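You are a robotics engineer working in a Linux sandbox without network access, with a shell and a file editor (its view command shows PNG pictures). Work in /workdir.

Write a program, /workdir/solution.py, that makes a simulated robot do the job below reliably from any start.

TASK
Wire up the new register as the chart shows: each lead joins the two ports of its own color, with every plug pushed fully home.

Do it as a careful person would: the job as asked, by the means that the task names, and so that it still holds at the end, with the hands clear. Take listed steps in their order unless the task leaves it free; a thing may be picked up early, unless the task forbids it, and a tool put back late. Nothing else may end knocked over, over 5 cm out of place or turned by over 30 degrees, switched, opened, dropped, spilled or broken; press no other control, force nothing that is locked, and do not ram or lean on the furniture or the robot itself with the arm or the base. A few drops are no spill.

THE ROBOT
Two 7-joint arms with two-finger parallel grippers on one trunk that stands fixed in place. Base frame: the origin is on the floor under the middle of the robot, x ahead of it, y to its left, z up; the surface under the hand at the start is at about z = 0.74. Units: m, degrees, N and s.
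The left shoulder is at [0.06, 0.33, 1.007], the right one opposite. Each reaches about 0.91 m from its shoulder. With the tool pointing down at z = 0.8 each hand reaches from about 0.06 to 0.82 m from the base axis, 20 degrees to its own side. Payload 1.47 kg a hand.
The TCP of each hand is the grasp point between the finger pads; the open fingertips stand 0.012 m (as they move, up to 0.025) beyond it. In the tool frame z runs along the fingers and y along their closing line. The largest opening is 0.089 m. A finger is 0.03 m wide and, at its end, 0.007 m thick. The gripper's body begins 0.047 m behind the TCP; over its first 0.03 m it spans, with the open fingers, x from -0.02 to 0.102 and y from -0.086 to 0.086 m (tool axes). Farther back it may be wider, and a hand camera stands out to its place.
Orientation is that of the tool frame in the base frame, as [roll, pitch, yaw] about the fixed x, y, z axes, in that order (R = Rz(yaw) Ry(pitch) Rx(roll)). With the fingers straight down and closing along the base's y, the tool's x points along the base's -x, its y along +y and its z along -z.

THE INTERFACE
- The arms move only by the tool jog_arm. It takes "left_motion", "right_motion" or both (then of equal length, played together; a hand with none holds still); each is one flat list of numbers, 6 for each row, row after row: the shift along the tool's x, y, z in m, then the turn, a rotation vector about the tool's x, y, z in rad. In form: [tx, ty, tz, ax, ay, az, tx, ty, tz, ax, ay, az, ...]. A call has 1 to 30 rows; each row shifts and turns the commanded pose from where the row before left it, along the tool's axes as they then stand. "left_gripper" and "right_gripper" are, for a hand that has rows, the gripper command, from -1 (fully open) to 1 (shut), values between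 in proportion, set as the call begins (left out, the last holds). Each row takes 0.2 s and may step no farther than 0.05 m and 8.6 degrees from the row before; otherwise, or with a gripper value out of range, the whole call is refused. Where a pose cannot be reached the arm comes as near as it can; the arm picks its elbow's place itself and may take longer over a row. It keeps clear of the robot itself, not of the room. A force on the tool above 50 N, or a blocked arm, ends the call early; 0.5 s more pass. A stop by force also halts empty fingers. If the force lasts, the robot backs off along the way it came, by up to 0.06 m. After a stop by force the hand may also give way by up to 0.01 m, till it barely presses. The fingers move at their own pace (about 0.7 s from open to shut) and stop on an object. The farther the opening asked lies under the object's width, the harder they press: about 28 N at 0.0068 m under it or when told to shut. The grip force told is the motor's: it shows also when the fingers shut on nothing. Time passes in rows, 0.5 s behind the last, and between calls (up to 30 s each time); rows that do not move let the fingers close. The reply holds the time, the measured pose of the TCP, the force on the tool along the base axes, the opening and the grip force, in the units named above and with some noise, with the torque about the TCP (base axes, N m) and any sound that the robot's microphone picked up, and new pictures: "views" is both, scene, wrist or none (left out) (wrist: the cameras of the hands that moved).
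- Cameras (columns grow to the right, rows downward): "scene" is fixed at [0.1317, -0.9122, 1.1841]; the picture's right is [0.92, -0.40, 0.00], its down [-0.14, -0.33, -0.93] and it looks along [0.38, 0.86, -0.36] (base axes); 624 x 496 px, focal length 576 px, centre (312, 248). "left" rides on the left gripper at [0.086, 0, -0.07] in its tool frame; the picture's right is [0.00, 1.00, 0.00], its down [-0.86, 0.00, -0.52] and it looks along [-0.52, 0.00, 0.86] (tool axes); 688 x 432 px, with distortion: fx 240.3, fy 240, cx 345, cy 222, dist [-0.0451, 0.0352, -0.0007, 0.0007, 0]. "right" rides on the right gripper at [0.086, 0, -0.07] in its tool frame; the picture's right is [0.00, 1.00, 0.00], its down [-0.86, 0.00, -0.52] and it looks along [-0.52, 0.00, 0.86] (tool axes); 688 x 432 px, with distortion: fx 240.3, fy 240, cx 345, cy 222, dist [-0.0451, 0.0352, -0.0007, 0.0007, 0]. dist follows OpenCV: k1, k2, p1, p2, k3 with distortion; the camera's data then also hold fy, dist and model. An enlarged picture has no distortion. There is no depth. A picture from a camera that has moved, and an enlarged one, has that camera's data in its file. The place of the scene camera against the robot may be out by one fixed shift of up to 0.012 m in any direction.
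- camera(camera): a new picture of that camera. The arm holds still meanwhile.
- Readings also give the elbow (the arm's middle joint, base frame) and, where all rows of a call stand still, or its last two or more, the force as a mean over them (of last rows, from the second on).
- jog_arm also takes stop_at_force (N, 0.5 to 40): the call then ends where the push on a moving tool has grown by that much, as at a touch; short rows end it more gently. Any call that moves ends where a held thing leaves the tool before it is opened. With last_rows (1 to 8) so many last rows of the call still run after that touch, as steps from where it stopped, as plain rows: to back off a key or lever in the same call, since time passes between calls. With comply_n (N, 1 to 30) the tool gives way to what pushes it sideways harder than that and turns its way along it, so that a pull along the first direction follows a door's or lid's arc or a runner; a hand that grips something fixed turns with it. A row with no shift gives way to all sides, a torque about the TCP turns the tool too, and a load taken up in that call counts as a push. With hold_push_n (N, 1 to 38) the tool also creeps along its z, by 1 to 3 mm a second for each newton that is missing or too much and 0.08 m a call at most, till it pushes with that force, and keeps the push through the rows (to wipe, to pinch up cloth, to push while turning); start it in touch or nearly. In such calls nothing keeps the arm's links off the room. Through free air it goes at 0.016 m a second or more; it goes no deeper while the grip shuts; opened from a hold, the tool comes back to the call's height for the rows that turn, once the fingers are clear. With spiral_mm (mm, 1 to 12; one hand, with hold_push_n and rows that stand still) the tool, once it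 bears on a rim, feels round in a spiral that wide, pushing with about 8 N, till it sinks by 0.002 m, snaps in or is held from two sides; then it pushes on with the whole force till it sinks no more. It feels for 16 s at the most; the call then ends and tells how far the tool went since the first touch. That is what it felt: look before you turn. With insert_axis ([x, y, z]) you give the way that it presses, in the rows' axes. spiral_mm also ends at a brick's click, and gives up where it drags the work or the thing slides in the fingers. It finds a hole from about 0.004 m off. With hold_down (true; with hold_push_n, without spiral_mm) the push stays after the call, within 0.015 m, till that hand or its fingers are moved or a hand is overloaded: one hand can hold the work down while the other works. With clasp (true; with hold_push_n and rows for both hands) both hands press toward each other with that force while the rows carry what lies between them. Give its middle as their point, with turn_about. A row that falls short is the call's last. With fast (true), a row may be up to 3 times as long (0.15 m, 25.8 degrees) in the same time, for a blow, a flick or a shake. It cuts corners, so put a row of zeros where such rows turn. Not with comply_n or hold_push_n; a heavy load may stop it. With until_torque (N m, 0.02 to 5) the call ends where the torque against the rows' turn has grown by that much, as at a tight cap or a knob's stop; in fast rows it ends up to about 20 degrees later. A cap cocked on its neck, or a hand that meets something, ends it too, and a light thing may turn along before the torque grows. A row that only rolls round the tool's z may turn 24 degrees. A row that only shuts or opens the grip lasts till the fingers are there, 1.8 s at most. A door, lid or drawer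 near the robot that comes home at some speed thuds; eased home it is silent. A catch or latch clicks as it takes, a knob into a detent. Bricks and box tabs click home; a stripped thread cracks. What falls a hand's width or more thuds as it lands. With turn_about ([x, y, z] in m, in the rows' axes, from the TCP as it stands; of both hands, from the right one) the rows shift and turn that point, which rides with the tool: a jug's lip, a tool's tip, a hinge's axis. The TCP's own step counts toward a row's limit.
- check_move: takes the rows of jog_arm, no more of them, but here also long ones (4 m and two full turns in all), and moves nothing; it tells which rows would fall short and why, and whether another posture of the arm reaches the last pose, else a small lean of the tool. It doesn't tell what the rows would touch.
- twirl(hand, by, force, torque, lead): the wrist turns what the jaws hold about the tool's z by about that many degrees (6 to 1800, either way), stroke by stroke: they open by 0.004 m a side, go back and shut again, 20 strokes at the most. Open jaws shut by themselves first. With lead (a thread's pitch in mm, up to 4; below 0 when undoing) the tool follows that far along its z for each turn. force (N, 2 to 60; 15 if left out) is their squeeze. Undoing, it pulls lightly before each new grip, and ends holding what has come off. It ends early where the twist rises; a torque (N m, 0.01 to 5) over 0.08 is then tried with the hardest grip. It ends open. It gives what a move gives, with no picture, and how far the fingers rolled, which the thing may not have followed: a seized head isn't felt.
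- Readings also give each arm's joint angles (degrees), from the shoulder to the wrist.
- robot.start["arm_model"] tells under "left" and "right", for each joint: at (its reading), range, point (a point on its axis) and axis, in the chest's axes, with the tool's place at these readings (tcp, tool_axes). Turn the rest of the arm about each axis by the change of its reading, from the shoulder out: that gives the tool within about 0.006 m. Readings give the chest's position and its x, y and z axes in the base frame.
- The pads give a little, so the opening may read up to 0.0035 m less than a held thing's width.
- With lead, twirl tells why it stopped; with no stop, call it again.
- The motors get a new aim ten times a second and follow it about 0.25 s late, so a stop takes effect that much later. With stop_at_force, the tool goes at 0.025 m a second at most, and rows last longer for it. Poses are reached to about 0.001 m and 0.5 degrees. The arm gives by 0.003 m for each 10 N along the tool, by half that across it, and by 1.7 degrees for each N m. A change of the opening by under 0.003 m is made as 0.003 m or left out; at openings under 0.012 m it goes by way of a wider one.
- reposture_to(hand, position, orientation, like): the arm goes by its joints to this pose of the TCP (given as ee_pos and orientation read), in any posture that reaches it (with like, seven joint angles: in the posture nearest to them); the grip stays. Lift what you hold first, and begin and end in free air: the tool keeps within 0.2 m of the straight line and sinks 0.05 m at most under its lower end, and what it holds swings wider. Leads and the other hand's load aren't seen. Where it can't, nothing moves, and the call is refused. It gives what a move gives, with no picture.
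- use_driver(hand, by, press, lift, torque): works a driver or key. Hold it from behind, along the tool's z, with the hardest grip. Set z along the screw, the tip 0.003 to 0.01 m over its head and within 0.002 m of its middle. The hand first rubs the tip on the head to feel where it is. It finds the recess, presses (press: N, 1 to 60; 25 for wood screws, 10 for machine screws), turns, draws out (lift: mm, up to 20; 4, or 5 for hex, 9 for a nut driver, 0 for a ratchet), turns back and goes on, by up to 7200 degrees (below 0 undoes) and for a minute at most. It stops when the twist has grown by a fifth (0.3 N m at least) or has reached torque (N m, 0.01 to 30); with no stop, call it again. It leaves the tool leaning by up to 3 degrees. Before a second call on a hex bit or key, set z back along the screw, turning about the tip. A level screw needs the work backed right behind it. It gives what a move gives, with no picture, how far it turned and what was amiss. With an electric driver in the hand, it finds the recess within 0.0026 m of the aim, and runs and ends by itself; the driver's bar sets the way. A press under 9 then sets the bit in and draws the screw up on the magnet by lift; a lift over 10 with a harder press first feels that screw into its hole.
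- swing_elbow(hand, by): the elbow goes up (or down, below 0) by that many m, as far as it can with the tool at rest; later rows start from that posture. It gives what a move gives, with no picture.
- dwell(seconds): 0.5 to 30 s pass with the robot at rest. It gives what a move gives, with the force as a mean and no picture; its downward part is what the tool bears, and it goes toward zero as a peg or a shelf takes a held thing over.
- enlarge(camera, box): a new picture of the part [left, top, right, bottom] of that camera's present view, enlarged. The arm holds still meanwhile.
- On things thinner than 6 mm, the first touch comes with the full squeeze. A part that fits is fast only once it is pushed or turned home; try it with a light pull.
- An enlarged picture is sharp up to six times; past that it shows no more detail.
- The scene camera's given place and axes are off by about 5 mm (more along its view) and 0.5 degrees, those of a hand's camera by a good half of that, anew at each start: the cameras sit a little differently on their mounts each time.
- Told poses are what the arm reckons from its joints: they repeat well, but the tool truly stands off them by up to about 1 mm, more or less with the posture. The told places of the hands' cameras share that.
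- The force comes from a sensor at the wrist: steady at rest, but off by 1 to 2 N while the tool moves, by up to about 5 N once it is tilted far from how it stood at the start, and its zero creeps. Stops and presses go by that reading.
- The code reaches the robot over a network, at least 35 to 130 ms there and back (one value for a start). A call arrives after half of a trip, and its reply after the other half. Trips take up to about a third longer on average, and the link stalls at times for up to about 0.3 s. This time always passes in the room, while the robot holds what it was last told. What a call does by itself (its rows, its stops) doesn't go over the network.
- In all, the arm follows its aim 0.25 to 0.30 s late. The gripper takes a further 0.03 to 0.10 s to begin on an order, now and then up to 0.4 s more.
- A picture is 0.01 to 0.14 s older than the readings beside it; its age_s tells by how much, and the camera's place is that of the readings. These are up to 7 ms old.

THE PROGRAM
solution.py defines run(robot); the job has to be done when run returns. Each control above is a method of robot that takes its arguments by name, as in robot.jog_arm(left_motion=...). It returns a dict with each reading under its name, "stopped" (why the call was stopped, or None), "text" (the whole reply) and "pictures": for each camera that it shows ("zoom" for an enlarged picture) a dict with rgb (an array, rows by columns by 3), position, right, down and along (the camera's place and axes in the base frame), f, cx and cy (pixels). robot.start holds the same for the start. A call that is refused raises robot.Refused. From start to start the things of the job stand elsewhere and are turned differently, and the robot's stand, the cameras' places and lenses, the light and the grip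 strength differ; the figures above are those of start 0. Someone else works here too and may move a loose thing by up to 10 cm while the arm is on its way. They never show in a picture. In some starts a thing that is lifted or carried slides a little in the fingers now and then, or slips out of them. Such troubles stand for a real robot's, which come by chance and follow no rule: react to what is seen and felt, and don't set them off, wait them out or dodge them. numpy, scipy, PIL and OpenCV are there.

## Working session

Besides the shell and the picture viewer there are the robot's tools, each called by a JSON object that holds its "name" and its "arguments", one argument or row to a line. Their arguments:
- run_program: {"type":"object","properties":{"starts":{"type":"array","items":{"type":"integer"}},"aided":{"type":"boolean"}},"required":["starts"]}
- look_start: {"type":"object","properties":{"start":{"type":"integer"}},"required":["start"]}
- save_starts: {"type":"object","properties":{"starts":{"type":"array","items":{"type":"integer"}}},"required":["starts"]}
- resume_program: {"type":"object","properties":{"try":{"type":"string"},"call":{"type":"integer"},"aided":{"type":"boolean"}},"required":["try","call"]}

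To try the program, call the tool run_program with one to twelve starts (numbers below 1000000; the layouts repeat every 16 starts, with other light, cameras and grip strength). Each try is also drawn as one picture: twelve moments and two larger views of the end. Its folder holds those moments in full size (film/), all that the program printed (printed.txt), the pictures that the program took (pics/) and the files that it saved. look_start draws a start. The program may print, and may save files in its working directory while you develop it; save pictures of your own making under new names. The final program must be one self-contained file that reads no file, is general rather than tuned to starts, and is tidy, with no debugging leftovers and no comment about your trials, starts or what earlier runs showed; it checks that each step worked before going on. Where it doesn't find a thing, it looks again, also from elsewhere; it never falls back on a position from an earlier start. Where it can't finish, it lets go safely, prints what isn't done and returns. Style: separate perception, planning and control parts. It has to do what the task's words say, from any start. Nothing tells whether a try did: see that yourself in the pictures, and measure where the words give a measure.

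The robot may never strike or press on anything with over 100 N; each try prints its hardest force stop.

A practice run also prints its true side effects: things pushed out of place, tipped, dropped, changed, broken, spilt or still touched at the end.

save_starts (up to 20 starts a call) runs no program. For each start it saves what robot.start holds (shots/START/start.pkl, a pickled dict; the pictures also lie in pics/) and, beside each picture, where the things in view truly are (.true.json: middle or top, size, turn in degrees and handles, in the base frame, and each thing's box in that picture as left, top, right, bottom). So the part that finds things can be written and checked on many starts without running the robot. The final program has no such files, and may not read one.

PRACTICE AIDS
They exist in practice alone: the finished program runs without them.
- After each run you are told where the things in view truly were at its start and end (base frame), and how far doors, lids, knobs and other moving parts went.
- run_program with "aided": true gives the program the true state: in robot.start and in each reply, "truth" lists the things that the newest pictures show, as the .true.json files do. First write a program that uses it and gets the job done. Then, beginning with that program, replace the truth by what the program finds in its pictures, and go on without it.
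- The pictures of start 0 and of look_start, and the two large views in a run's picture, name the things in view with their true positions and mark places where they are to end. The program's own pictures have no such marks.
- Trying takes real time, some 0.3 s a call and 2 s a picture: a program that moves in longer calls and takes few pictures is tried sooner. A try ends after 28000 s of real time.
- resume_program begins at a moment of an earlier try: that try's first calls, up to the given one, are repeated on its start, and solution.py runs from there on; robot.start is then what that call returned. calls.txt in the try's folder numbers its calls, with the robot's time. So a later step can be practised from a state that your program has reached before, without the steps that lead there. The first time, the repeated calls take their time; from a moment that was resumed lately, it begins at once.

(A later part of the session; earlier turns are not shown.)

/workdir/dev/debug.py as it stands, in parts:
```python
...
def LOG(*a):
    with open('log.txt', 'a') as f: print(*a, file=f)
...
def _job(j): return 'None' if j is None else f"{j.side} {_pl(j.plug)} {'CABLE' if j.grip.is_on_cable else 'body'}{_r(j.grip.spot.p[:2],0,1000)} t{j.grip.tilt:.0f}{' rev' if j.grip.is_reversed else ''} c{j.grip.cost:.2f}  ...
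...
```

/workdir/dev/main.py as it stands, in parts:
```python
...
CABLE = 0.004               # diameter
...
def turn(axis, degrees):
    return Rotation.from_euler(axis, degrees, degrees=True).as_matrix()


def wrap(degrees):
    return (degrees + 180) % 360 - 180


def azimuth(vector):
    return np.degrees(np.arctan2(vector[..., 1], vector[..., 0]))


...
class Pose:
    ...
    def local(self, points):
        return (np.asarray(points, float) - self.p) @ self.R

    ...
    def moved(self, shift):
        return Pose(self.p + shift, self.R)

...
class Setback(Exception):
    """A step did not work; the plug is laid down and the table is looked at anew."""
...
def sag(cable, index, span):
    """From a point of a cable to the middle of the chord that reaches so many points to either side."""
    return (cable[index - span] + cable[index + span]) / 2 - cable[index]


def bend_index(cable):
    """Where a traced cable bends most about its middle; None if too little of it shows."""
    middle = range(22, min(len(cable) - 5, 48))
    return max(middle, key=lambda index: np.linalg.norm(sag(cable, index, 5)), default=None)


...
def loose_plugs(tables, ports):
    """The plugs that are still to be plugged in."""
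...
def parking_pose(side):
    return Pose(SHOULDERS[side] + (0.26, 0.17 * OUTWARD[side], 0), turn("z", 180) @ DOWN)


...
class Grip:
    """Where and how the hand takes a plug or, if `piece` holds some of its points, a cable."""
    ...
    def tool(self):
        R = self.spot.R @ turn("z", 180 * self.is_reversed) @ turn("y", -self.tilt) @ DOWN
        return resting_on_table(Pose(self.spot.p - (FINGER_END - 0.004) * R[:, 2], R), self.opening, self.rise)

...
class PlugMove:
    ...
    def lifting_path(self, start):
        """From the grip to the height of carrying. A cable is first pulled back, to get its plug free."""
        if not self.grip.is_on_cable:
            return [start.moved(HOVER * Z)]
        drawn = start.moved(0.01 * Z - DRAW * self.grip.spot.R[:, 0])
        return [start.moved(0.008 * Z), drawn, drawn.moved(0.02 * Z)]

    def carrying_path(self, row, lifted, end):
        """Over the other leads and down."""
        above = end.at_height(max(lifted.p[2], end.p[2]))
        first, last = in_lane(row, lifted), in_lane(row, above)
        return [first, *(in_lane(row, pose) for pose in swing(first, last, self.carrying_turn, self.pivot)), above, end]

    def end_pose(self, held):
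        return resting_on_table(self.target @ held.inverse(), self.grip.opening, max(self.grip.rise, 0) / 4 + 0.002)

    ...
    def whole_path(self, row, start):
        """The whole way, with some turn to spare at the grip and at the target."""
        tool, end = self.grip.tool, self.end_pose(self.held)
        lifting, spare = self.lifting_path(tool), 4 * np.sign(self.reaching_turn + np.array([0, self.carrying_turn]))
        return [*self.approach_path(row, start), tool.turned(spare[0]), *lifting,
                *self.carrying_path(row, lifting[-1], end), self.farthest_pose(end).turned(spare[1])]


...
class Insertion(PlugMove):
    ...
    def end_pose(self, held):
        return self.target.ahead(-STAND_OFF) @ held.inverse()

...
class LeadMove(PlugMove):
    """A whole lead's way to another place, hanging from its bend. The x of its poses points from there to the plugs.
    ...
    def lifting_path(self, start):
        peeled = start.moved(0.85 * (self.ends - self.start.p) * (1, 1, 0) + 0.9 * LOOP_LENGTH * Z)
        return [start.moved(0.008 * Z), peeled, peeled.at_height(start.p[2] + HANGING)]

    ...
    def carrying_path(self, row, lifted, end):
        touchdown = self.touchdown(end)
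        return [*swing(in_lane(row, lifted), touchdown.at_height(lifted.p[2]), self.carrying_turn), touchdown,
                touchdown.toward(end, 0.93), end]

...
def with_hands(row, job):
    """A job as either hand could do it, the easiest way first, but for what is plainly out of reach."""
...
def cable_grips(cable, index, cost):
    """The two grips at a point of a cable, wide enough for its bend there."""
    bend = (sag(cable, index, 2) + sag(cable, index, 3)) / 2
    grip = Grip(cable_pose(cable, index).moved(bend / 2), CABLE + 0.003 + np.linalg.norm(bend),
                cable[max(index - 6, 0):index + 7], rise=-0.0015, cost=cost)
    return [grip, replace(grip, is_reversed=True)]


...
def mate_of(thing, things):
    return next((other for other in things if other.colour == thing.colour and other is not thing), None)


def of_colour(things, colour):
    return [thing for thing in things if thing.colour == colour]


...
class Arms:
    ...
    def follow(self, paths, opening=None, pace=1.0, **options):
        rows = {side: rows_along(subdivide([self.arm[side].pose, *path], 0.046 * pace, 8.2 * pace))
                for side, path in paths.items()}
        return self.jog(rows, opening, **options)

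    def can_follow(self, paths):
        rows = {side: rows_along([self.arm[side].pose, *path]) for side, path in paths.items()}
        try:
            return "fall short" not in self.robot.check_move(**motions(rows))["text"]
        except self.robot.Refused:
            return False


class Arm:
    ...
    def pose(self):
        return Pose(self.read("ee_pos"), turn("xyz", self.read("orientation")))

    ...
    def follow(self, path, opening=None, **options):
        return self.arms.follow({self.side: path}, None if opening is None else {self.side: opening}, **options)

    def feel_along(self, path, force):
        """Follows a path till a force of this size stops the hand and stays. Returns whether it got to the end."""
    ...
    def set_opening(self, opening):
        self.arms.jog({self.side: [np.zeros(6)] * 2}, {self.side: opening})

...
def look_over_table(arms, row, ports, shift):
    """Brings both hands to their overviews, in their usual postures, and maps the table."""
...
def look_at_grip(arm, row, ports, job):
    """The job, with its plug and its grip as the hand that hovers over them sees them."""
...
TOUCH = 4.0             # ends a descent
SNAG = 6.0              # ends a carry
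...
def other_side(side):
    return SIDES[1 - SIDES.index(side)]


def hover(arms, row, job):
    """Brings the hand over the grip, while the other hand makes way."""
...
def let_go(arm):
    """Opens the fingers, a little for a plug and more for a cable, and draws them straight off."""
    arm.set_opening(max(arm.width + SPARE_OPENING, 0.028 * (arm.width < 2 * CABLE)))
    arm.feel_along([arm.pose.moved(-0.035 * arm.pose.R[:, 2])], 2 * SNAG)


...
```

```bash
cd /workdir && ls runs dev && cat dev/lib.py && cat dev/build.sh && cat dev/ov.py && cat dev/show.sh && ls dev/*.py && cat dev/debug*.py 2>/dev/null
```

```text
dev:
base.py
build.sh
debug.py
geo.py
lib.py
main.py
mont.py
ov.py
show.sh

runs:
002_start0
003_start0
004_start0
005_start0
006_start0
007_start0
007_start1
007_start10
007_start11
007_start13
007_start3
007_start4
007_start6
008_start0
009_start0
009_start1
009_start13
009_start3
010_start0
010_start1
010_start13
010_start3
011_start0
011_start1
011_start13
011_start3
012_start0
012_start1
012_start13
012_start3
import glob, pickle, json, time, sys, types
_src=''.join(open(f).read() for f in sorted(glob.glob('/workdir/src/*.py')))
open('/workdir/dev/main.py','w').write(_src)
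sys.path.insert(0,'/workdir/dev')
from main import *
import main
from PIL import Image
def toolpose(st,side): return Pose(np.array(st[side+'_ee_pos']),Rotation.from_euler('xyz',st[side+'_orientation'],degrees=True).as_matrix())
def loadpic(run,name):
    p=json.load(open(f'{run}/pics/{name}.json'))
    p={k:(np.array(v) if isinstance(v,list) else v) for k,v in p.items()}
    p['rgb']=np.array(Image.open(f'{run}/pics/{name}.png').convert('RGB'))
    return p
def mapimage(tables):
    ims=[]
    for t in tables:
        cells=grid(*[np.arange(n)*t.CELL for n in t.seen.shape])
        P=t.frame.apply(cells); ims.append((sample(t.view.rgb,t.view.project(P)),np.linalg.norm(P-t.view.origin,axis=2)+10*~t.view.shows(t.view.project(P)),t.masks['white']))
    k=np.argmin([i[1] for i in ims],0)
    im=np.choose(k[...,None],[i[0] for i in ims]); w=np.choose(k,[i[2] for i in ims])
    im=np.clip(im*130/np.median(im),0,255); im[w>0.5]=(255,255,255)
    return np.ascontiguousarray(im.astype('u1'))
def drawplugs(im,t,plugs):
    for p in plugs:
        c=lambda P:(t.frame.local(P)[...,1::-1]/t.CELL).round().astype(np.int32)
        w=p.section[0]/2
        cv2.polylines(im,[c(p.pose.apply([[-.016,-w,0],[.016,-w,0],[.028,0,0],[.016,w,0],[-.016,w,0]]))],True,(0,255,255) if p.on_side else (255,0,255),1)
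        if p.cable is not None:
            for q in c(p.cable): cv2.circle(im,tuple(q),1,(0,0,0),-1)
    return im
import re, os
def picnames(run):
    """my call number -> picture name"""
    ns=[int(m.group(1)) for m in re.finditer(r'#(\d+) (camera|enlarge)',open(f'/workdir/runs/{run}/log.txt').read())]
    fs=sorted((os.path.basename(f)[:-4] for f in glob.glob(f'/workdir/runs/{run}/pics/*.png') if not os.path.basename(f).startswith('000')),key=lambda n:int(n.split('_')[0]))
    return dict(zip(ns,fs))
def pic(run,n): return loadpic(f'/workdir/runs/{run}',picnames(run)[n])
def dump(run): return pickle.load(open(f'/workdir/runs/{run}/dump.pkl','rb'))
def sheet(ims,cols,size=None,out='/tmp/a.png'):
    ims=[cv2.resize(i,size,interpolation=cv2.INTER_AREA) if size else i for i in ims]
    while len(ims)%cols: ims.append(ims[0]*0)
    Image.fromarray(np.vstack([np.hstack(ims[cols*i:cols*i+cols]) for i in range(len(ims)//cols)])).save(out)
def label(im,t): cv2.putText(im,t,(4,18),0,0.6,(255,0,255),2); return im
def overviews(run,scale=0.6):
    D=dump(run); S=[d for k,n,d in D if k=='survey'][0]; row=Pose(*S['row']); ports=[Port(c,Pose(p,R)) for c,p,R in S['ports']]
    ims=[]
    for k,n,d in D:
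        if k=='loose_plugs':
            T=[TableMap(View(pic(run,n-1+i),*S['cal'][c]),row,ports) for i,c in enumerate(SIDES)]
            pl=[Plug(c,Pose(p,R),o,cable=cb) for c,p,R,o,cb in d['plugs']]
            im=np.ascontiguousarray(drawplugs(mapimage(T),T[0],pl)[::-1,::-1])
            ims.append(label(cv2.resize(im,None,fx=scale,fy=scale,interpolation=cv2.INTER_AREA),f'{run} #{n}'))
    return ims
def scene(run,n):
    D=dump(run); S=[d for k,m,d in D if k=='survey'][0]; row=Pose(*S['row']); ports=[Port(c,Pose(p,R)) for c,p,R in S['ports']]
    d=[d for k,m,d in D if k=='loose_plugs' and m==n][0]
    for p,f in zip(ports,d['filled']): p.filled=f
    return row,ports,[TableMap(View(pic(run,n-1+i),*S['cal'][c]),row,ports) for i,c in enumerate(SIDES)]
def rounds(run): return [m for k,m,d in dump(run) if k=='loose_plugs']
def pl(p): return f"{p.colour}{(p.pose.p[:2]*1000).round().astype(int).tolist()}h{p.pose.yaw:.0f}{'SIDE'*p.on_side}{'HIDDEN'*p.is_hidden}"
def jb(j): return 'None' if j is None else f"{j.side} {pl(j.plug)} {'CABLE' if j.grip.is_on_cable else 'body'}{(j.grip.spot.p[:2]*1000).round()} t{j.grip.tilt:.0f}{' rev'*j.grip.is_reversed} c{j.grip.cost:.2f} -> {type(j).__name__} {(j.target.p[:2]*1000).round()}h{j.target.yaw:.0f} turns {j.reaching_turn:.0f} {j.carrying_turn:.0f} cost {j.cost:.2f}"
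#!/bin/bash
# build.sh [clean] [extra file]
cd /workdir
if [ "$1" = clean ]; then cat src/*.py > solution.py; else cat src/*.py dev/debug.py $1 > solution.py; fi
python -c "import solution" && rm -rf __pycache__ && wc -l solution.py
import sys; sys.path.insert(0,'/workdir/dev')
from lib import *
ims=[]
for a in sys.argv[3:]:
    run,*sl=a.split(':'); o=overviews(run,float(sys.argv[2]))
    ims+=o[int(sl[0]):int(sl[1])] if sl else o
sheet(ims,int(sys.argv[1]))
#!/bin/bash
# show.sh run : the main lines of a log
grep -E "^(choose_job|look_at_grip|take_hold|measure_|push_home|feel_home|do_job|Trace|  File|[A-Za-z]*Error|NOTE)|stopped|REFUSED|fall short|rep" /workdir/runs/$1/log.txt | sed -e 's/Grip(tilt=//; s/lean=//; s/is_reversed=//; s/the force on the tool changed by as much as was asked.*/FORCE/; s/ ([0-9.]*s)$//' | cut -c1-${2:-200}
dev/base.py
dev/debug.py
dev/geo.py
dev/lib.py
dev/main.py
dev/mont.py
dev/ov.py


# ======================= DEBUG WRAPPER (development only) =======================
import pickle, time, traceback
def LOG(*a):
    with open('log.txt', 'a') as f: print(*a, file=f)
def _r(v, n=1, k=1): return np.round(np.asarray(v, float) * k, n).tolist()
def _ps(p): return 'None' if p is None else f"{_r(p.p, 1, 1000)} {_r(Rotation.from_matrix(p.R).as_euler('xyz', degrees=True))}"
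class _Robot:
    def __init__(s, r): s.r, s.start, s.Refused, s.n, s.clock = r, r.start, r.Refused, 0, 0
    def __getattr__(s, name):
        def call(**kw):
            t0 = time.time()
            try: out = getattr(s.r, name)(**kw)
            except s.r.Refused as e:
                LOG('   REFUSED', name, e); raise
            s.n += 1; s.clock = out.get('clock', s.clock)
            opts = {k: (round(v, 3) if isinstance(v, float) else v) for k, v in kw.items() if 'motion' not in k}
            if name == 'check_move': LOG(f'   #{s.n} check', out['text'][:170].replace('\n', ' | '), f'{time.time()-t0:.1f}s')
            elif name in ('camera', 'enlarge'): LOG(f'   #{s.n} {name}', opts, [p['rgb'].shape for p in out['pictures'].values()])
            else:
                sides = [c for c in SIDES if c + '_motion' in kw or kw.get('hand') == c]
                rows = len(kw.get(sides[0] + '_motion', [])) // 6
                LOG(f'   #{s.n} t{s.clock} {name[:3]}{rows}', *(f"{c[0].upper()} {_r(out[c+'_ee_pos'],1,1000)} {_r(out[c+'_orientation'])} F{_r(out[c+'_wrist_force'])} w{out[c+'_gripper_width']*1000:.1f}" + (f" q{_r(out[c+'_joint angles'],0)}" if rows != 1 else '') for c in sides), opts or '', out.get('heard', ''), out['stopped'] or '')
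            return out
        return call
_DUMP = []
def _trace(name, show, dump=None):
    f = globals()[name]
    def g(*a, **k):
        t0 = time.process_time()
        try: out = f(*a, **k)
        except Setback as e:
            LOG(f'{name}: SETBACK {e}'); raise
        LOG(f'{name}:', show(out, *a), f'({time.process_time()-t0:.1f}s)')
        if dump: _DUMP.append((name, _R.n, dump(out, *a))); pickle.dump(_DUMP, open('dump.pkl', 'wb'))
        return out
    globals()[name] = g
def _pp(p): return (p.pose.p, p.pose.R)
def _pl(p): return f"{p.colour}{_r(p.pose.p[:2],0,1000)}h{p.pose.yaw:.0f}{'SIDE' if p.on_side else ''}{'HIDDEN' if p.is_hidden else ''}"
def _job(j): return 'None' if j is None else f"{j.side} {_pl(j.plug)} {'CABLE' if j.grip.is_on_cable else 'body'}{_r(j.grip.spot.p[:2],0,1000)} t{j.grip.tilt:.0f}{' rev' if j.grip.is_reversed else ''} c{j.grip.cost:.2f} -> {type(j).__name__} {_r(j.target.p[:2],0,1000)}h{j.target.yaw:.0f} turns {j.reaching_turn:.0f} {j.carrying_turn:.0f} cost {j.cost:.2f}"
_trace('camera_shift', lambda o, *a: None if o is None else _r(o, 1, 1000))
_trace('survey', lambda o, a: None if o is None else (_ps(o[1]), [(p.colour, _r(p.pose.p[:2], 1, 1000)) for p in o[0]]),
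       lambda o, a: dict(row=(o[1].p, o[1].R), ports=[(p.colour, *_pp(p)) for p in o[0]], cal={c: (m.shift, m.gains) for c, m in a.arm.items()}))
_trace('loose_plugs', lambda o, t, ports: ' '.join(map(_pl, o)) + ' filled ' + ' '.join(f'{p.colour[0]}{int(p.filled)}{int(holds_plug(t, p))}' for p in ports if p.filled or holds_plug(t, p)),
       lambda o, t, ports: dict(filled=[p.filled for p in ports], plugs=[(p.colour, *_pp(p), p.on_side, p.cable) for p in o]))
choose_job = Planner.choose; _trace('choose_job', lambda o, *a: _job(o)); Planner.choose = choose_job
_trace('look_at_grip', lambda o, arm, row, ports, j: _pl(o.plug) + f' obs {obstruction(o.plug, o.grip):.2f} moved ' + _ps(j.grip.spot.inverse() @ o.grip.spot))
_trace('take_hold', lambda o, arm, j: f'w {arm.width} z {arm.pose.p[2]} ' + _ps(o))
_trace('measure_held_plug', lambda o, v, c, e: _ps(o and e.inverse() @ o), lambda o, v, c, e: dict(colour=c, expected=(e.p, e.R), out=o and (o.p, o.R)))
_trace('measure_port', lambda o, v, p, g: _ps(o and p.pose.inverse() @ o) + ' at ' + _ps(o), lambda o, v, p, g: dict(colour=p.colour, port=_pp(p), out=o and (o.p, o.R)))
_trace('push_home', lambda o, arm, port, held, *a: f'{o} {port.colour} tip {_r(tip_in_port(arm, port, held)[0], 1, 1000)}')
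_trace('feel_home', lambda o, *a: o)
_trace('do_job', lambda o, *a: 'OK')
_run = run
def run(robot):
    global _R
    _R = _Robot(robot)
    try: _run(_R)
    except Exception:
        LOG(traceback.format_exc()); print(traceback.format_exc()[-600:])
    print('clock', _R.clock, 'calls', _R.n)
```

View /workdir/start0/pics/000_scene.png

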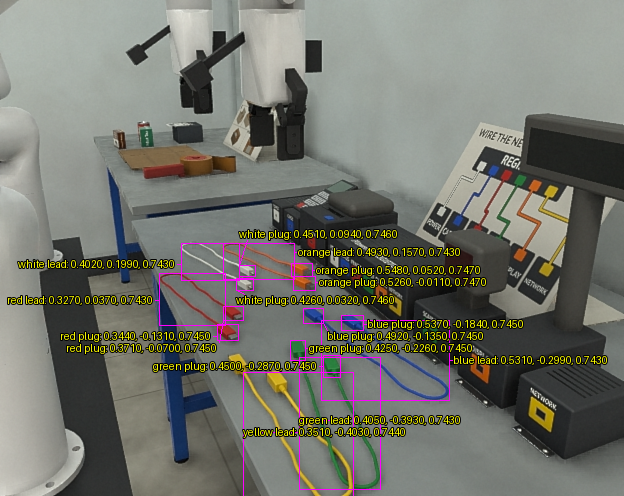

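```bash
cd /workdir && python dev/ov.py 4 0.37 012_start0 012_start1 012_start3 012_start13 && cp /tmp/a.png /tmp/a12.png; for r in 0 1 3 13; do echo == $r; dev/show.sh 012_start$r 150 | grep -E "choose|do_job: SETB|False"; done; ls shots | head -30; ls /tmp/*.py
```

```text
== 0
choose_job: right yellow[367.0, -296.0]h91SIDE CABLE[348.0, -511.0] t0 rev c0.00 -> LeadMove [462.0, -718.0]h90 turns -14 14 cost 0.01
choose_job: left white[449.0, 94.0]h-77 CABLE[374.0, 303.0] t0 rev c0.00 -> LeadMove [390.0, 522.0]h-90 turns 30 -30 cost 0.03
choose_job: left red[344.0, -129.0]h-77 CABLE[304.0, 137.0] t0 c0.00 -> LeadMove [365.0, 493.0]h-90 turns 25 -25 cost 0.02
choose_job: right green[450.0, -286.0]h54 CABLE[318.0, -474.0] t0 rev c0.00 -> LeadMove [462.0, -659.0]h90 turns -1 1 cost 0.00
choose_job: right orange[546.0, 54.0]h-73 CABLE[471.0, 265.0] t0 rev c0.00 -> LeadMove [363.0, -127.0]h-90 turns -9 9 cost 0.83
choose_job: left white[427.0, 309.0]h-86 CABLE[417.0, 524.0] t0 rev c0.00 -> LeadMove [465.0, 522.0]h-90 turns -51 51 cost 0.05
choose_job: right green[535.0, -452.0]h87 CABLE[449.0, -660.0] t0 rev c0.00 -> LeadMove [362.0, -717.0]h90 turns -22 22 cost 0.02
choose_job: right orange[427.0, -331.0]h-84 body[426.0, -327.0] t5 c0.00 -> Insertion [582.0, -167.0]h-0 turns 96 84 cost 0.10
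choose_job: right orange[332.0, -389.0]h-81 body[331.0, -384.0] t5 c0.00 -> Insertion [582.0, -415.0]h-0 turns 99 81 cost 0.28
choose_job: left blue[491.0, -140.0]h98 body[492.0, -145.0] t5 c0.00 -> Insertion [583.0, 233.0]h-0 turns -82 -98 cost 0.49
choose_job: right blue[545.0, -130.0]h-57 CABLE[518.0, -88.0] t0 c0.36 -> PlugMove [483.0, -100.0]h-57 turns 128 0 cost 0.13
choose_job: right blue[484.0, -95.0]h-60 body[481.0, -91.0] t5 c0.00 -> Insertion [583.0, -37.0]h-0 turns 120 60 cost 0.12
== 1
choose_job: left red[377.0, 30.0]h-95 CABLE[376.0, 255.0] t0 rev c0.00 -> LeadMove [367.0, 523.0]h-90 turns -12 12 cost 0.01
choose_job: right yellow[346.0, -198.0]h93SIDE CABLE[357.0, -451.0] t0 c0.00 -> LeadMove [465.0, -717.0]h90 turns -78 78 cost 0.08
choose_job: left white[430.0, 60.0]h-95 CABLE[463.0, 334.0] t0 rev c0.00 -> LeadMove [492.0, 522.0]h-90 turns -169 -11 cost 0.53
choose_job: left orange[509.0, -14.0]h-87 CABLE[536.0, 264.0] t0 rev c0.02 -> LeadMove [391.0, -156.0]h90 turns 158 -158 cost 0.64
choose_job: right orange[431.0, 118.0]h92 CABLE[414.0, -158.0] t0 rev c0.00 -> LeadMove [391.0, -127.0]h-90 turns 29 151 cost 0.27
choose_job: right blue[541.0, -276.0]h70 CABLE[510.0, -529.0] t0 rev c0.60 -> LeadMove [366.0, -68.0]h90 turns 66 -66 cost 0.87
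choose_job: right yellow[511.0, -458.0]h91 CABLE[532.0, -689.0] t0 c0.30 -> LeadMove [465.0, -717.0]h90 turns -169 -11 cost 0.35
choose_job: right orange[435.0, -348.0]h-93 body[435.0, -343.0] t5 c0.00 -> Insertion [585.0, -166.0]h-0 turns 87 93 cost 0.09
choose_job: right orange[334.0, -383.0]h-88 body[333.0, -378.0] t5 c0.00 -> Insertion [584.0, -415.0]h-0 turns 92 88 cost 0.27
choose_job: left blue[444.0, 114.0]h86 body[443.0, 109.0] t5 c0.00 -> Insertion [585.0, -35.0]h-0 turns -94 -86 cost 0.09
choose_job: left blue[365.0, 194.0]h96 body[366.0, 190.0] t5 c0.00 -> Insertion [585.0, 234.0]h-0 turns -84 -96 cost 0.08
choose_job: left green[494.0, -108.0]h109 body[496.0, -113.0] t5 c0.00 -> Insertion [585.0, -124.0]h-0 turns -71 -109 cost 0.41
do_job: SETBACK the plug lies on its side
== 3
choose_job: left red[460.0, -63.0]h-76 CABLE[380.0, 147.0] t0 rev c0.00 -> LeadMove [466.0, 423.0]h-90 turns 24 -24 cost 0.31
choose_job: right green[543.0, -359.0]h87 CABLE[507.0, -581.0] t0 rev c0.00 -> LeadMove [512.0, -817.0]h90 turns -1 1 cost 0.43
choose_job: right yellow[467.0, -317.0]h90SIDE CABLE[432.0, -536.0] t0 rev c0.00 -> LeadMove [512.0, -758.0]h90 turns -8 8 cost 0.16
choose_job: right blue[632.0, -258.0]h108 CABLE[634.0, -472.0] t0 c0.60 -> LeadMove [464.0, -167.0]h90 turns 135 45 cost 0.80
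choose_job: right yellow[565.0, -549.0]h89 CABLE[518.0, -764.0] t0 rev c0.00 -> LeadMove [537.0, -817.0]h90 turns 15 -15 cost 0.56
choose_job: left white[552.0, -66.0]h-119 CABLE[626.0, 138.0] t0 c0.00 -> LeadMove [591.0, 423.0]h-90 turns -195 15 cost 0.92
choose_job: right orange[656.0, -79.0]h-2 CABLE[386.0, -8.0] t0 rev c1.97 -> LeadMove [489.0, -226.0]h-90 turns 108 -108 cost 0.52
do_job: SETBACK a finger came down on something
choose_job: right orange[656.0, -80.0]h-2 CABLE[388.0, 8.0] t0 rev c0.95 -> LeadMove [489.0, -226.0]h-90 turns 62 -62 cost 0.48
do_job: SETBACK a finger came down on something
choose_job: right orange[656.0, -80.0]h-2 CABLE[387.0, 6.0] t0 rev c0.42 -> LeadMove [489.0, -226.0]h-90 turns 63 -63 cost 0.48
do_job: SETBACK a finger came down on something
choose_job: right orange[656.0, -79.0]h-2 CABLE[392.0, -19.0] t0 rev c0.84 -> LeadMove [489.0, -226.0]h-90 turns 134 -134 cost 0.54
do_job: SETBACK a finger came down on something
choose_job: right orange[656.0, -80.0]h-2 CABLE[395.0, 16.0] t0 rev c1.25 -> LeadMove [489.0, -226.0]h-90 turns 29 -29 cost 0.45
do_job: SETBACK a finger came down on something
choose_job: right orange[655.0, -80.0]h-3 CABLE[385.0, 7.0] t0 rev c0.00 -> LeadMove [489.0, -226.0]h-90 turns 62 -62 cost 0.47
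== 13
choose_job: left red[348.0, 191.0]h-91 CABLE[332.0, 416.0] t0 rev c0.00 -> LeadMove [312.0, 620.0]h-90 turns -9 9 cost 0.01
choose_job: right yellow[311.0, -136.0]h76SIDE CABLE[236.0, -343.0] t0 rev c0.00 -> LeadMove [417.0, -619.0]h90 turns -19 19 cost 0.02
choose_job: left white[398.0, 92.0]h-98 CABLE[415.0, 314.0] t0 rev c0.00 -> LeadMove [312.0, 561.0]h-90 turns -10 10 cost 0.01
choose_job: left blue[478.0, -93.0]h60 CABLE[351.0, -317.0] t0 c0.00 -> LeadMove [339.0, 30.0]h90 turns -94 94 cost 0.89
choose_job: left blue[339.0, 264.0]h92 body[339.0, 259.0] t5 c0.00 -> Insertion [533.0, 66.0]h0 turns -88 -92 cost 0.09
choose_job: left blue[297.0, 271.0]h95 body[297.0, 266.0] t5 c0.00 -> Insertion [532.0, 334.0]h0 turns -85 -95 cost 0.13
choose_job: left orange[433.0, 172.0]h74 body[432.0, 168.0] t5 c0.00 -> Insertion [534.0, -65.0]h0 turns -106 -74 cost 0.11
do_job: SETBACK it is no longer where it lay
choose_job: right orange[428.0, 18.0]h-67 body[426.0, 23.0] t5 c0.00 -> Insertion [535.0, -315.0]h0 turns 112 68 cost 0.13
choose_job: left orange[460.0, 62.0]h65 CABLE[439.0, 17.0] t0 c0.36 -> PlugMove [434.0, 32.0]h65 turns -123 -0 cost 0.12
choose_job: left orange[436.0, 27.0]h76 body[435.0, 22.0] t5 c0.00 -> Insertion [534.0, -65.0]h0 turns -105 -75 cost 0.10
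choose_job: right red[247.0, 349.0]h-92 body[247.0, 354.0] t0 c0.00 -> PlugMove [308.0, 319.0]h0 turns 88 92 cost 0.82
choose_job: left red[394.0, 409.0]h-33 CABLE[246.0, 504.0] t0 rev c0.60 -> LeadMove [312.0, 620.0]h-90 turns -32 32 cost 0.03
0
1
10
11
12
13
14
15
2
3
4
5
6
7
8
9
/tmp/e1.py
/tmp/p.py
/tmp/t.py
/tmp/t2.py
/tmp/t3.py
/tmp/t4.py
/tmp/t5.py
/tmp/t6.py
/tmp/t7.py
/tmp/td.py
/tmp/x.py
```

View /tmp/a12.png

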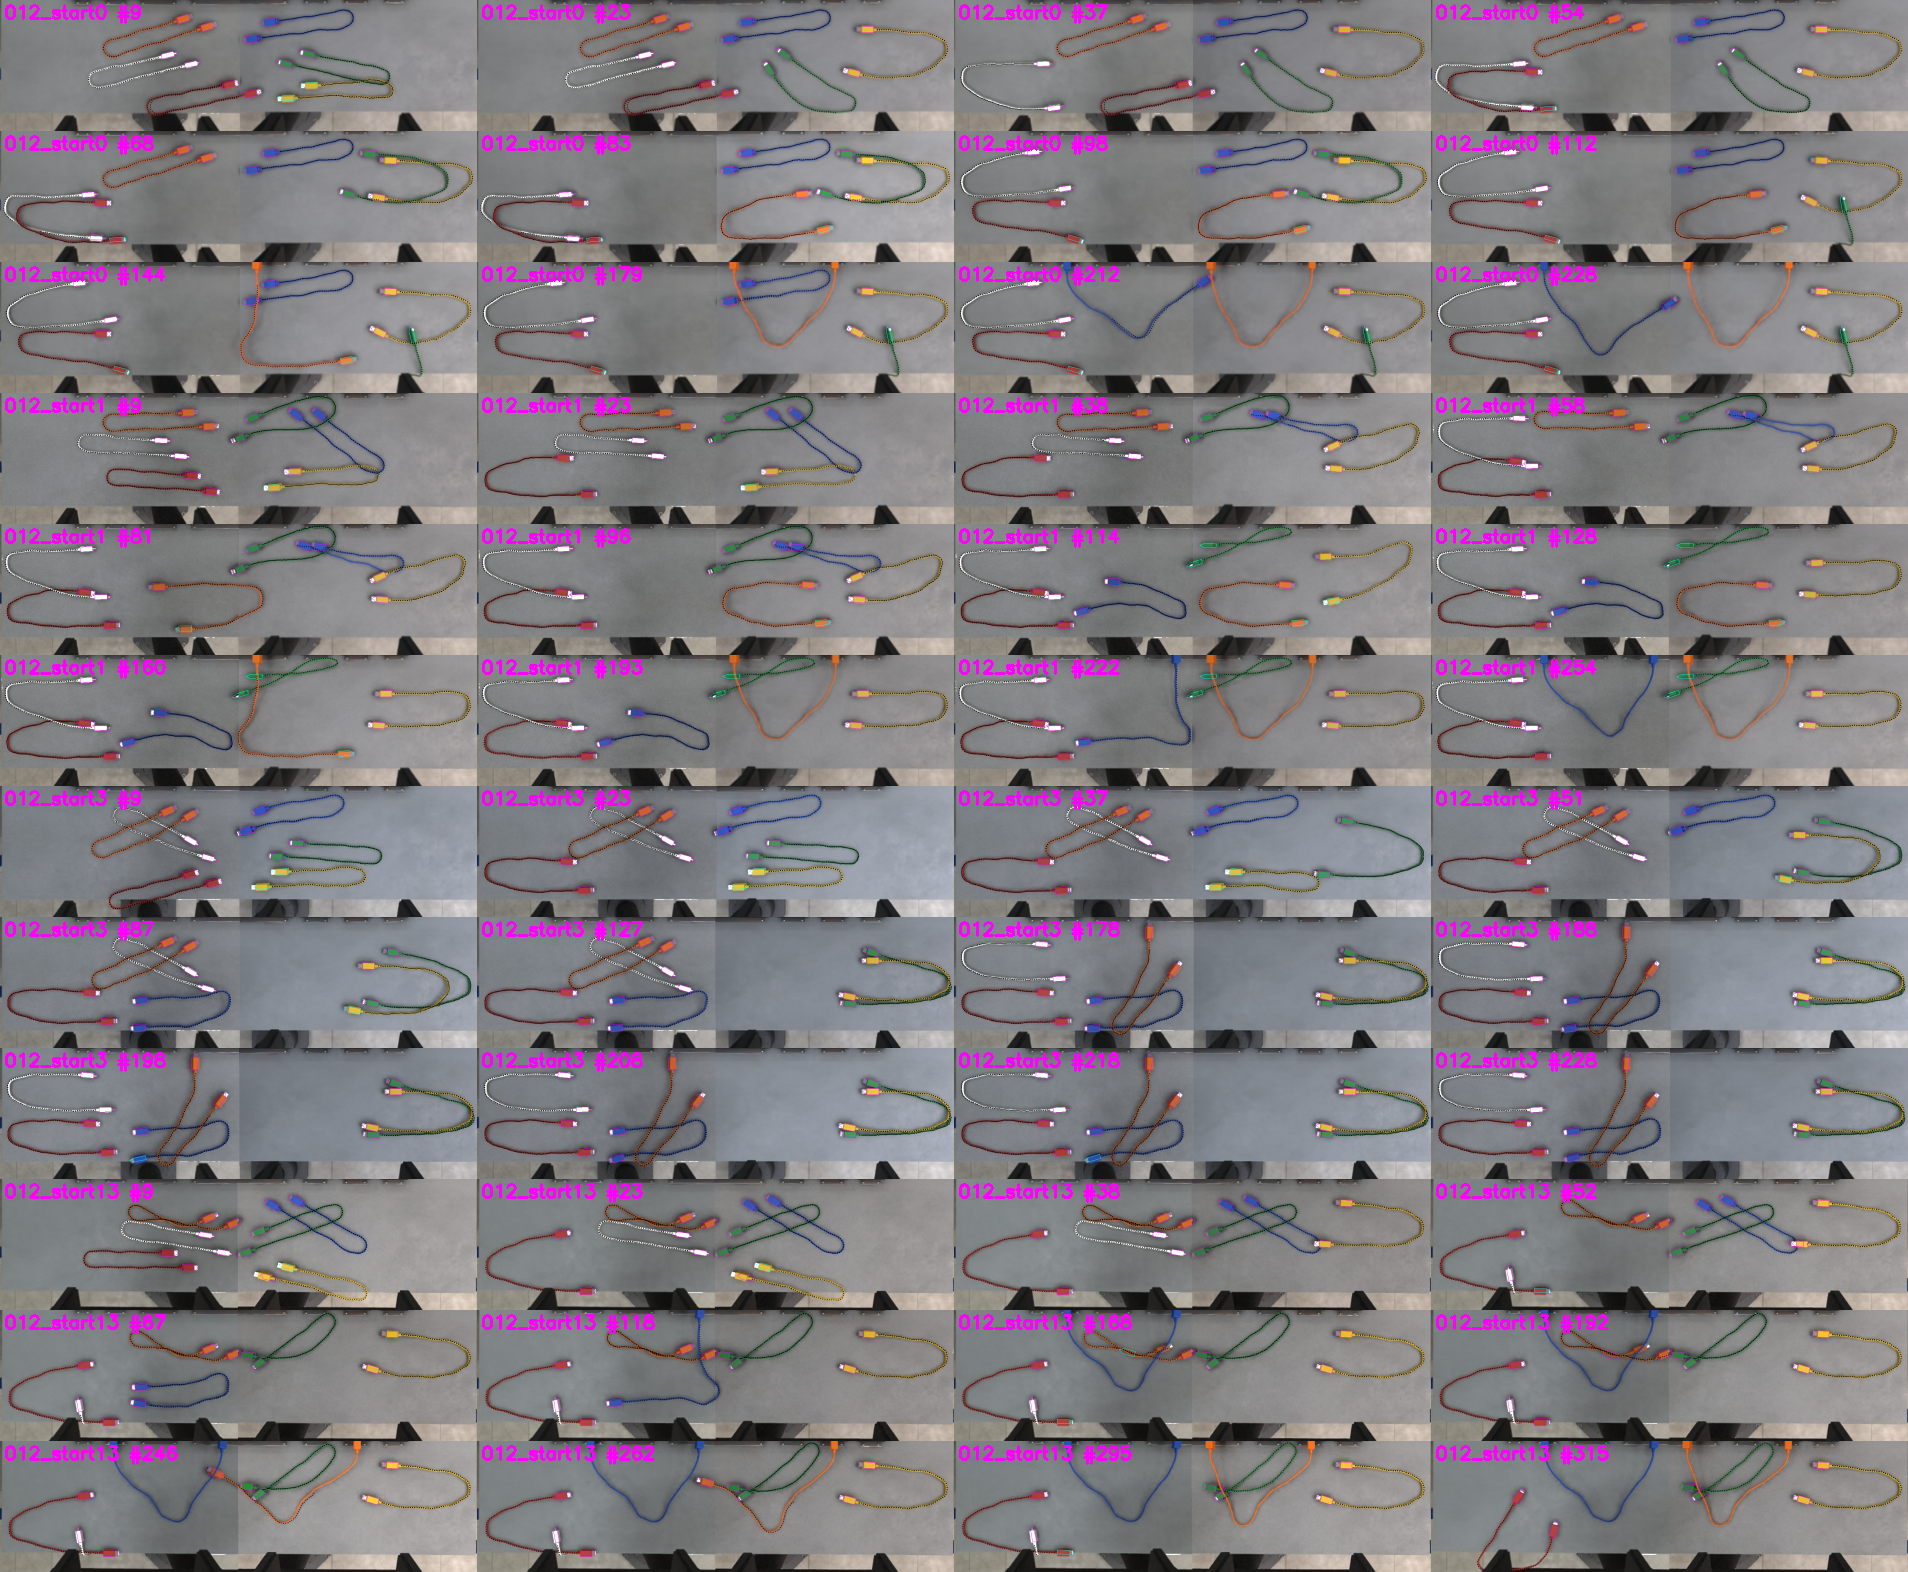

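```bash
cd /workdir && python dev/ov.py 4 0.37 010_start0:0:16 010_start1:0:16 010_start3:0:16 && cp /tmp/a.png /tmp/a10.png; for r in 0 1 3 13; do echo == $r; tail -3 runs/010_start$r/printed.txt; done; ls shots/0 shots/0/pics; cat shots/0/pics/*scene.true.json | head -60
```

```text
== 0
white lead: a finger came down on something; looking again.
Not done: the red, green, yellow, white lead(s).
clock 518.5 calls 283
== 1
green lead: a finger came down on something; looking again.
Not done: the green, blue, yellow lead(s).
clock 598.2 calls 355
== 3
Not done: the red, green, orange, yellow, white lead(s).
clock 485.6 calls 281
== 13
green lead: a finger came down on something; looking again.
Not done: the yellow lead(s).
clock 683.9 calls 415
shots/0:
pics
start.pkl

shots/0/pics:
000_left.json
000_left.png
000_left.true.json
000_right.json
000_right.png
000_right.true.json
000_scene.json
000_scene.png
000_scene.true.json
{"time_s": 0.0, "things": [{"name": "white lead", "centre": [0.402, 0.199, 0.743], "corners": [[0.42, 0.055, 0.746], [0.397, 0.304, 0.742], [0.366, 0.297, 0.742], [0.42, 0.055, 0.746]], "top_z": 0.747, "box": [181, 243, 239, 280]}, {"name": "white plug", "centre": [0.426, 0.032, 0.746], "size": [0.013, 0.013, 0.052], "yaw": -166.0, "tilt": 90, "foot_top_z": [0.74, 0.753], "box": [236, 278, 253, 290]}, {"name": "white plug", "centre": [0.451, 0.094, 0.746], "size": [0.013, 0.013, 0.052], "yaw": -166.0, "tilt": 90, "foot_top_z": [0.74, 0.753], "box": [239, 265, 255, 276]}, {"name": "blue lead", "centre": [0.531, -0.299, 0.743], "corners": [[0.565, -0.398, 0.742], [0.495, -0.159, 0.745], [0.495, -0.159, 0.745], [0.534, -0.403, 0.742]], "top_z": 0.746, "box": [321, 320, 449, 400]}, {"name": "blue plug", "centre": [0.492, -0.135, 0.745], "size": [0.018, 0.011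, 0.051], "yaw": 8.0, "tilt": 90, "foot_top_z": [0.74, 0.751], "box": [303, 308, 323, 323]}, {"name": "blue plug", "centre": [0.537, -0.184, 0.745], "size": [0.018, 0.011, 0.051], "yaw": 8.0, "tilt": 90, "foot_top_z": [0.74, 0.751], "box": [341, 315, 363, 330]}, {"name": "red lead", "centre": [0.327, 0.037, 0.743], "corners": [[0.339, -0.108, 0.745], [0.323, 0.145, 0.742], [0.291, 0.138, 0.742], [0.339, -0.108, 0.745]], "top_z": 0.746, "box": [159, 273, 225, 325]}, {"name": "red plug", "centre": [0.344, -0.131, 0.745], "size": [0.018, 0.011, 0.051], "yaw": -168.0, "tilt": 90, "foot_top_z": [0.74, 0.751], "box": [217, 324, 238, 340]}, {"name": "red plug", "centre": [0.371, -0.07, 0.745], "size": [0.018, 0.011, 0.051], "yaw": -168.0, "tilt": 90, "foot_top_z": [0.74, 0.751], "box": [223, 306, 243, 320]}, {"name": "green lead", "centre": [0.405, -0.393, 0.743], "corners": [[0.419, -0.249, 0.745], [0.419, -0.249, 0.745], [0.369, -0.494, 0.742], [0.397, -0.503, 0.742]], "top_z": 0.746, "box": [299, 357, 380, 489]}, {"name": "green plug", "centre": [0.425, -0.226, 0.745], "size": [0.018, 0.011, 0.051], "yaw": -13.0, "tilt": 90, "foot_top_z": [0.74, 0.751], "box": [290, 340, 305, 360]}, {"name": "green plug", "centre": [0.45, -0.287, 0.745], "size": [0.018, 0.011, 0.051], "yaw": -13.0, "tilt": 90, "foot_top_z": [0.74, 0.751], "box": [323, 355, 340, 377]}, {"name": "orange lead", "centre": [0.493, 0.157, 0.743], "corners": [[0.519, 0.014, 0.747], [0.479, 0.265, 0.742], [0.448, 0.253, 0.742], [0.519, 0.014, 0.747]], "top_z": 0.748, "box": [223, 243, 294, 279]}, {"name": "orange plug", "centre": [0.526, -0.011, 0.747], "size": [0.017, 0.014, 0.055], "yaw": -163.0, "tilt": 90, "foot_top_z": [0.74, 0.754], "box": [293, 276, 315, 290]}, {"name": "orange plug", "centre": [0.548, 0.052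, 0.747], "size": [0.017, 0.014, 0.055], "yaw": -163.0, "tilt": 90, "foot_top_z": [0.74, 0.754], "box": [291, 263, 312, 276]}, {"name": "yellow lead", "centre": [0.351, -0.403, 0.744], "corners": [[0.365, -0.506, 0.747], [0.332, -0.255, 0.747], [0.332, -0.255, 0.747], [0.338, -0.508, 0.745]], "top_z": 0.748, "box": [243, 372, 353, 496]}]}
```

View /tmp/a10.png

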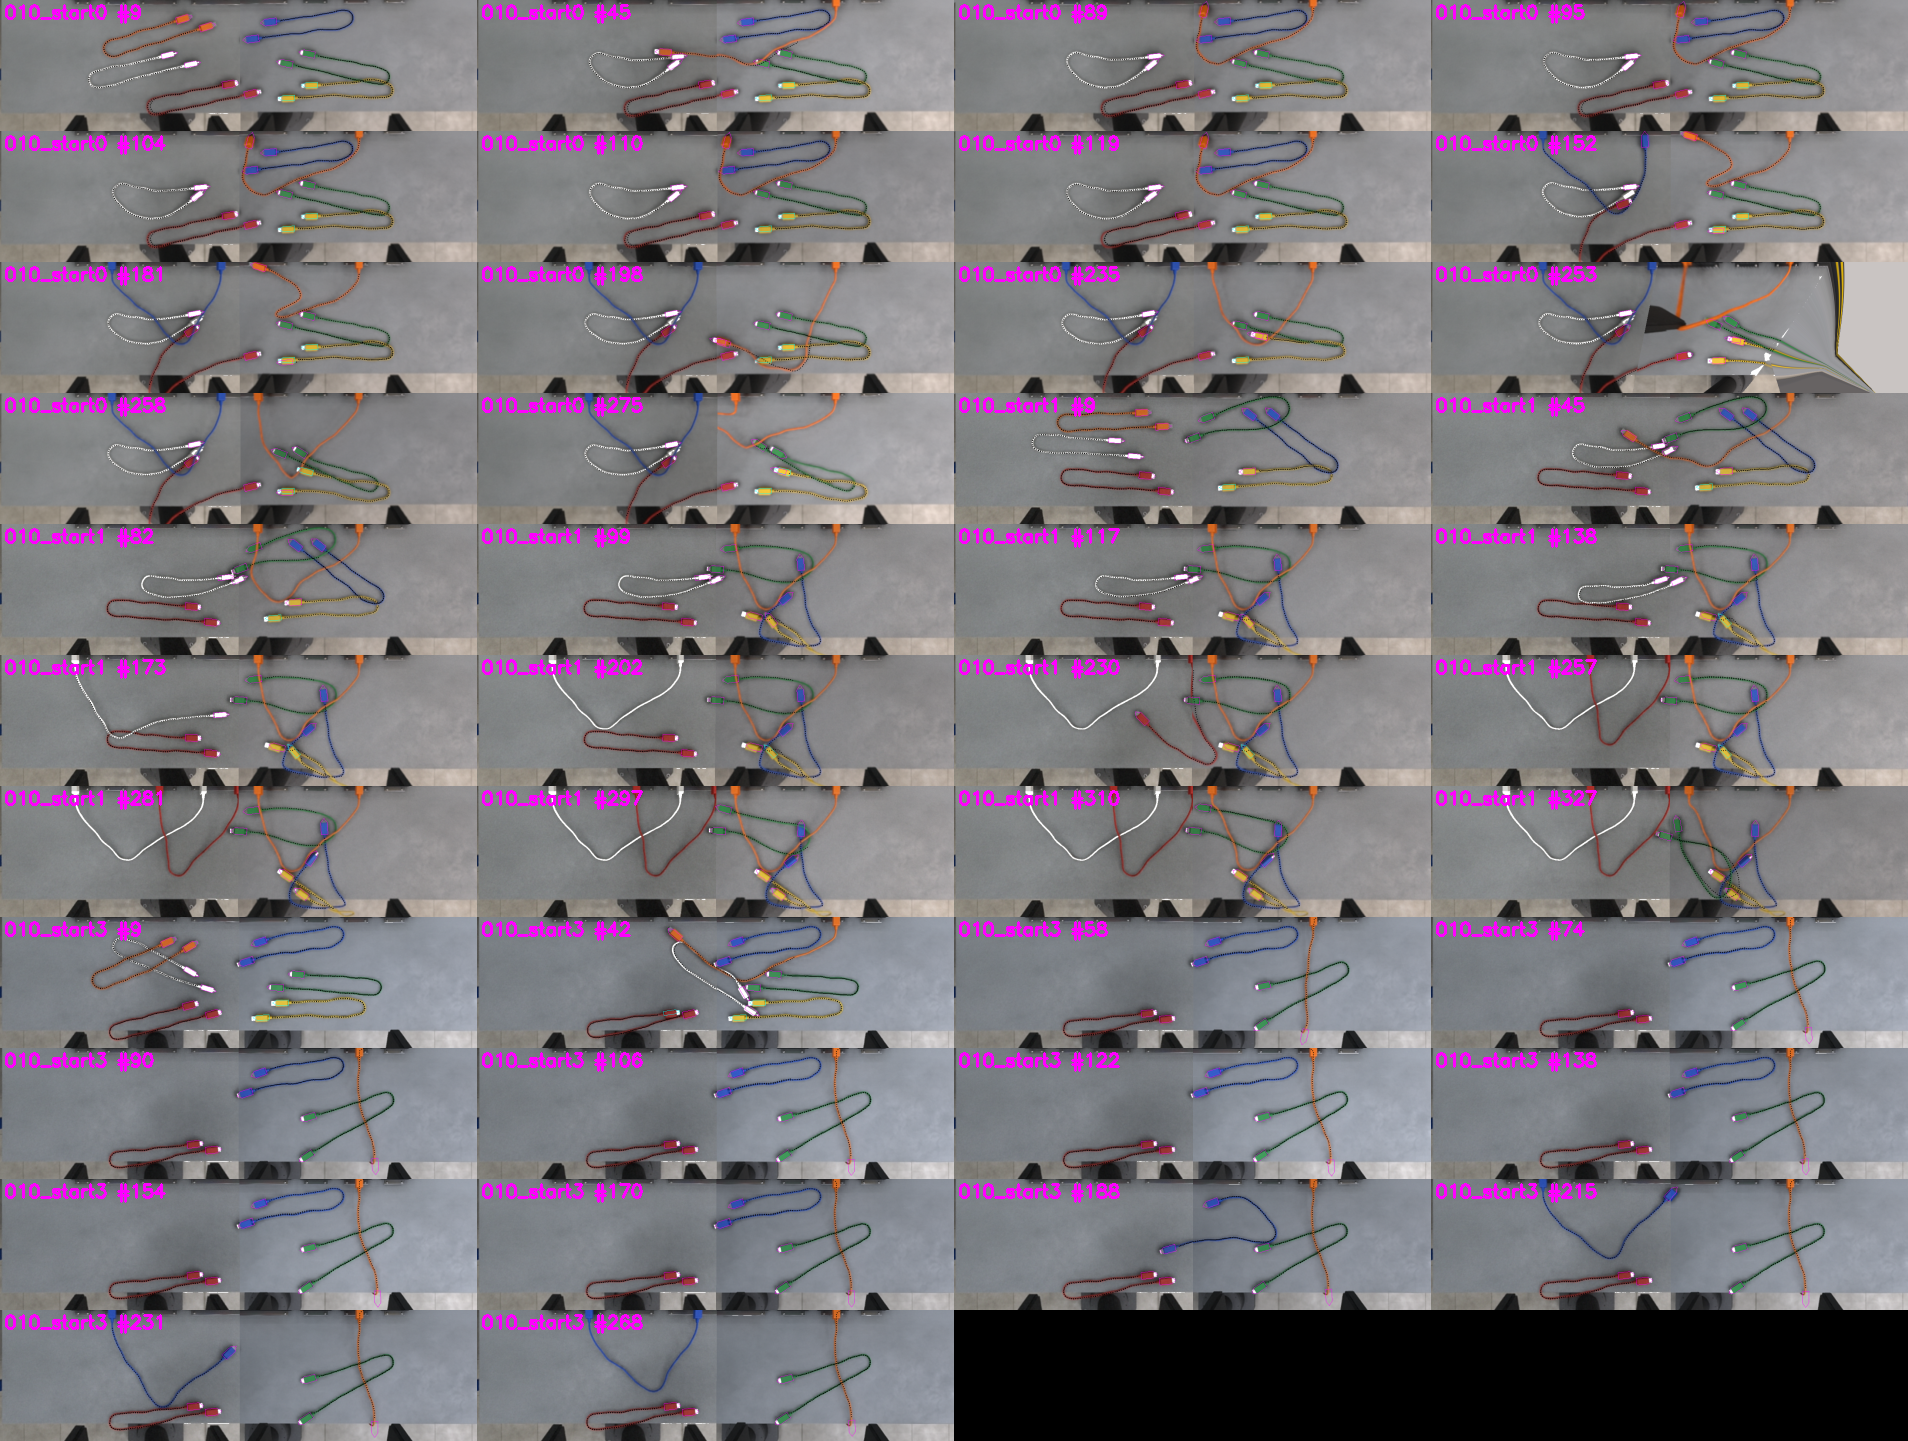

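```bash
cd /workdir && cat > /tmp/e2.py <<'EOF'

# ---- experiment: which grip keeps a lead narrow
def _take(arm, job):
    grip = job.grip
    arm.follow([grip.tool.moved(0.035 * Z)])
    arm.feel_along([grip.tool], TOUCH)
    arm.set_opening(0)
    LOG('NOTE held width', arm.width)
    if arm.width < 0.001: raise Setback('empty')
    return job.held

def wire_up(arms, row, ports):
    def is_possible(job):
        idle = other_side(job.side)
        return arms.can_follow({job.side: job.whole_path(row, arms.arm[job.side].pose), idle: [parking_pose(idle)]})
    seed = int(abs(arms.robot.start['left_ee_pos'][0]) * 1e4 + abs(arms.robot.start['right_ee_pos'][1]) * 1e4)
    variants = [('long', 5, 'line'), ('both', 6, 'line'), ('short', 5, 'line'), ('long', 5, 'taut'), ('long', 8, 'line'),
                ('both', 6, 'taut'), ('short', 5, 'taut')]
    for k in range(11):
        tables = look_over_table(arms, row, ports, (0, 0))
        plugs = loose_plugs(tables, ports)
        if k == 10: break
        colour, out = (('red', 1), ('yellow', -1))[k % 2]
        kind, off, lay = variants[(k // 2 + seed + 3 * (k % 2)) % len(variants)]
        ends = of_colour(plugs, colour)
        if not ends: continue
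        plug = max(ends, key=lambda end: len(end.cable)); cable = plug.cable
        bend = bend_index(cable)
        if bend is None or bend + off + 3 >= len(cable): LOG('NOTE no bend'); continue
        middle = np.mean([e.pose.p for e in ends], axis=0)
        start = Pose(cable[bend], turn('z', azimuth(sag(cable, bend, 7))))
        own_is_long = bend > 34.5
        if len(ends) == 2:
            m = mate_of(plug, ends); own_is_long = start.local(plug.pose.p)[0] > start.local(m.pose.p)[0]
        if kind == 'both':
            g = Grip(Pose(cable[bend] + sag(cable, bend, off), start.R), np.linalg.norm(cable[bend + off] - cable[bend - off]) + CABLE + 0.004,
                     cable[bend - 8:bend + 9], rise=-0.0015)
            grips = [g, replace(g, is_reversed=True)]
        else:
            grips = cable_grips(cable, bend - off if (kind == 'long') == own_is_long else bend + off, 0)
        target = row @ Pose(np.array([-0.17, out * 0.62, 0]), turn('z', -90 * out))
        jobs = sorted((j for g in grips for j in with_hands(row, LeadMove(plug, g, start, target, wrap(target.yaw - start.yaw), ends=middle))), key=lambda j: j.cost)
        job = next(filter(is_possible, jobs), None)
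        LOG('NOTE variant', colour, kind, off, lay, 'bend', bend, len(cable), _job(job))
        if not job: continue
        arm = arms.arm[job.side]
        try:
            hover(arms, row, job)
            job = look_at_grip(arm, row, ports, job)
            held = _take(arm, job)
            end = job.end_pose(held)
            arm.follow(job.lifting_path(arm.pose), pace=0.5)
            path = job.carrying_path(row, arm.pose, end)
            arm.follow(path[:-3], pace=0.5)
            if out < 0: arms.robot.camera(camera='scene')
            rest = path[-3:]
            if lay == 'taut':
                x = job.target.R[:, 0]
                rest = [path[-3]] + [end.moved(a * x + h * Z) for a, h in ((0.17, 0.23), (0.085, 0.15), (0.04, 0.06), (0.02, 0.015), (0, 0.0))]
            arm.follow(rest[:-1], pace=0.5)
            arm.feel_along(rest[-1:], SNAG)
            LOG('NOTE end width', arm.width)
        except Setback as s:
            LOG('NOTE setback', s)
        let_go(arm)
EOF
dev/build.sh /tmp/e2.py
```

```text
1811 solution.py
```

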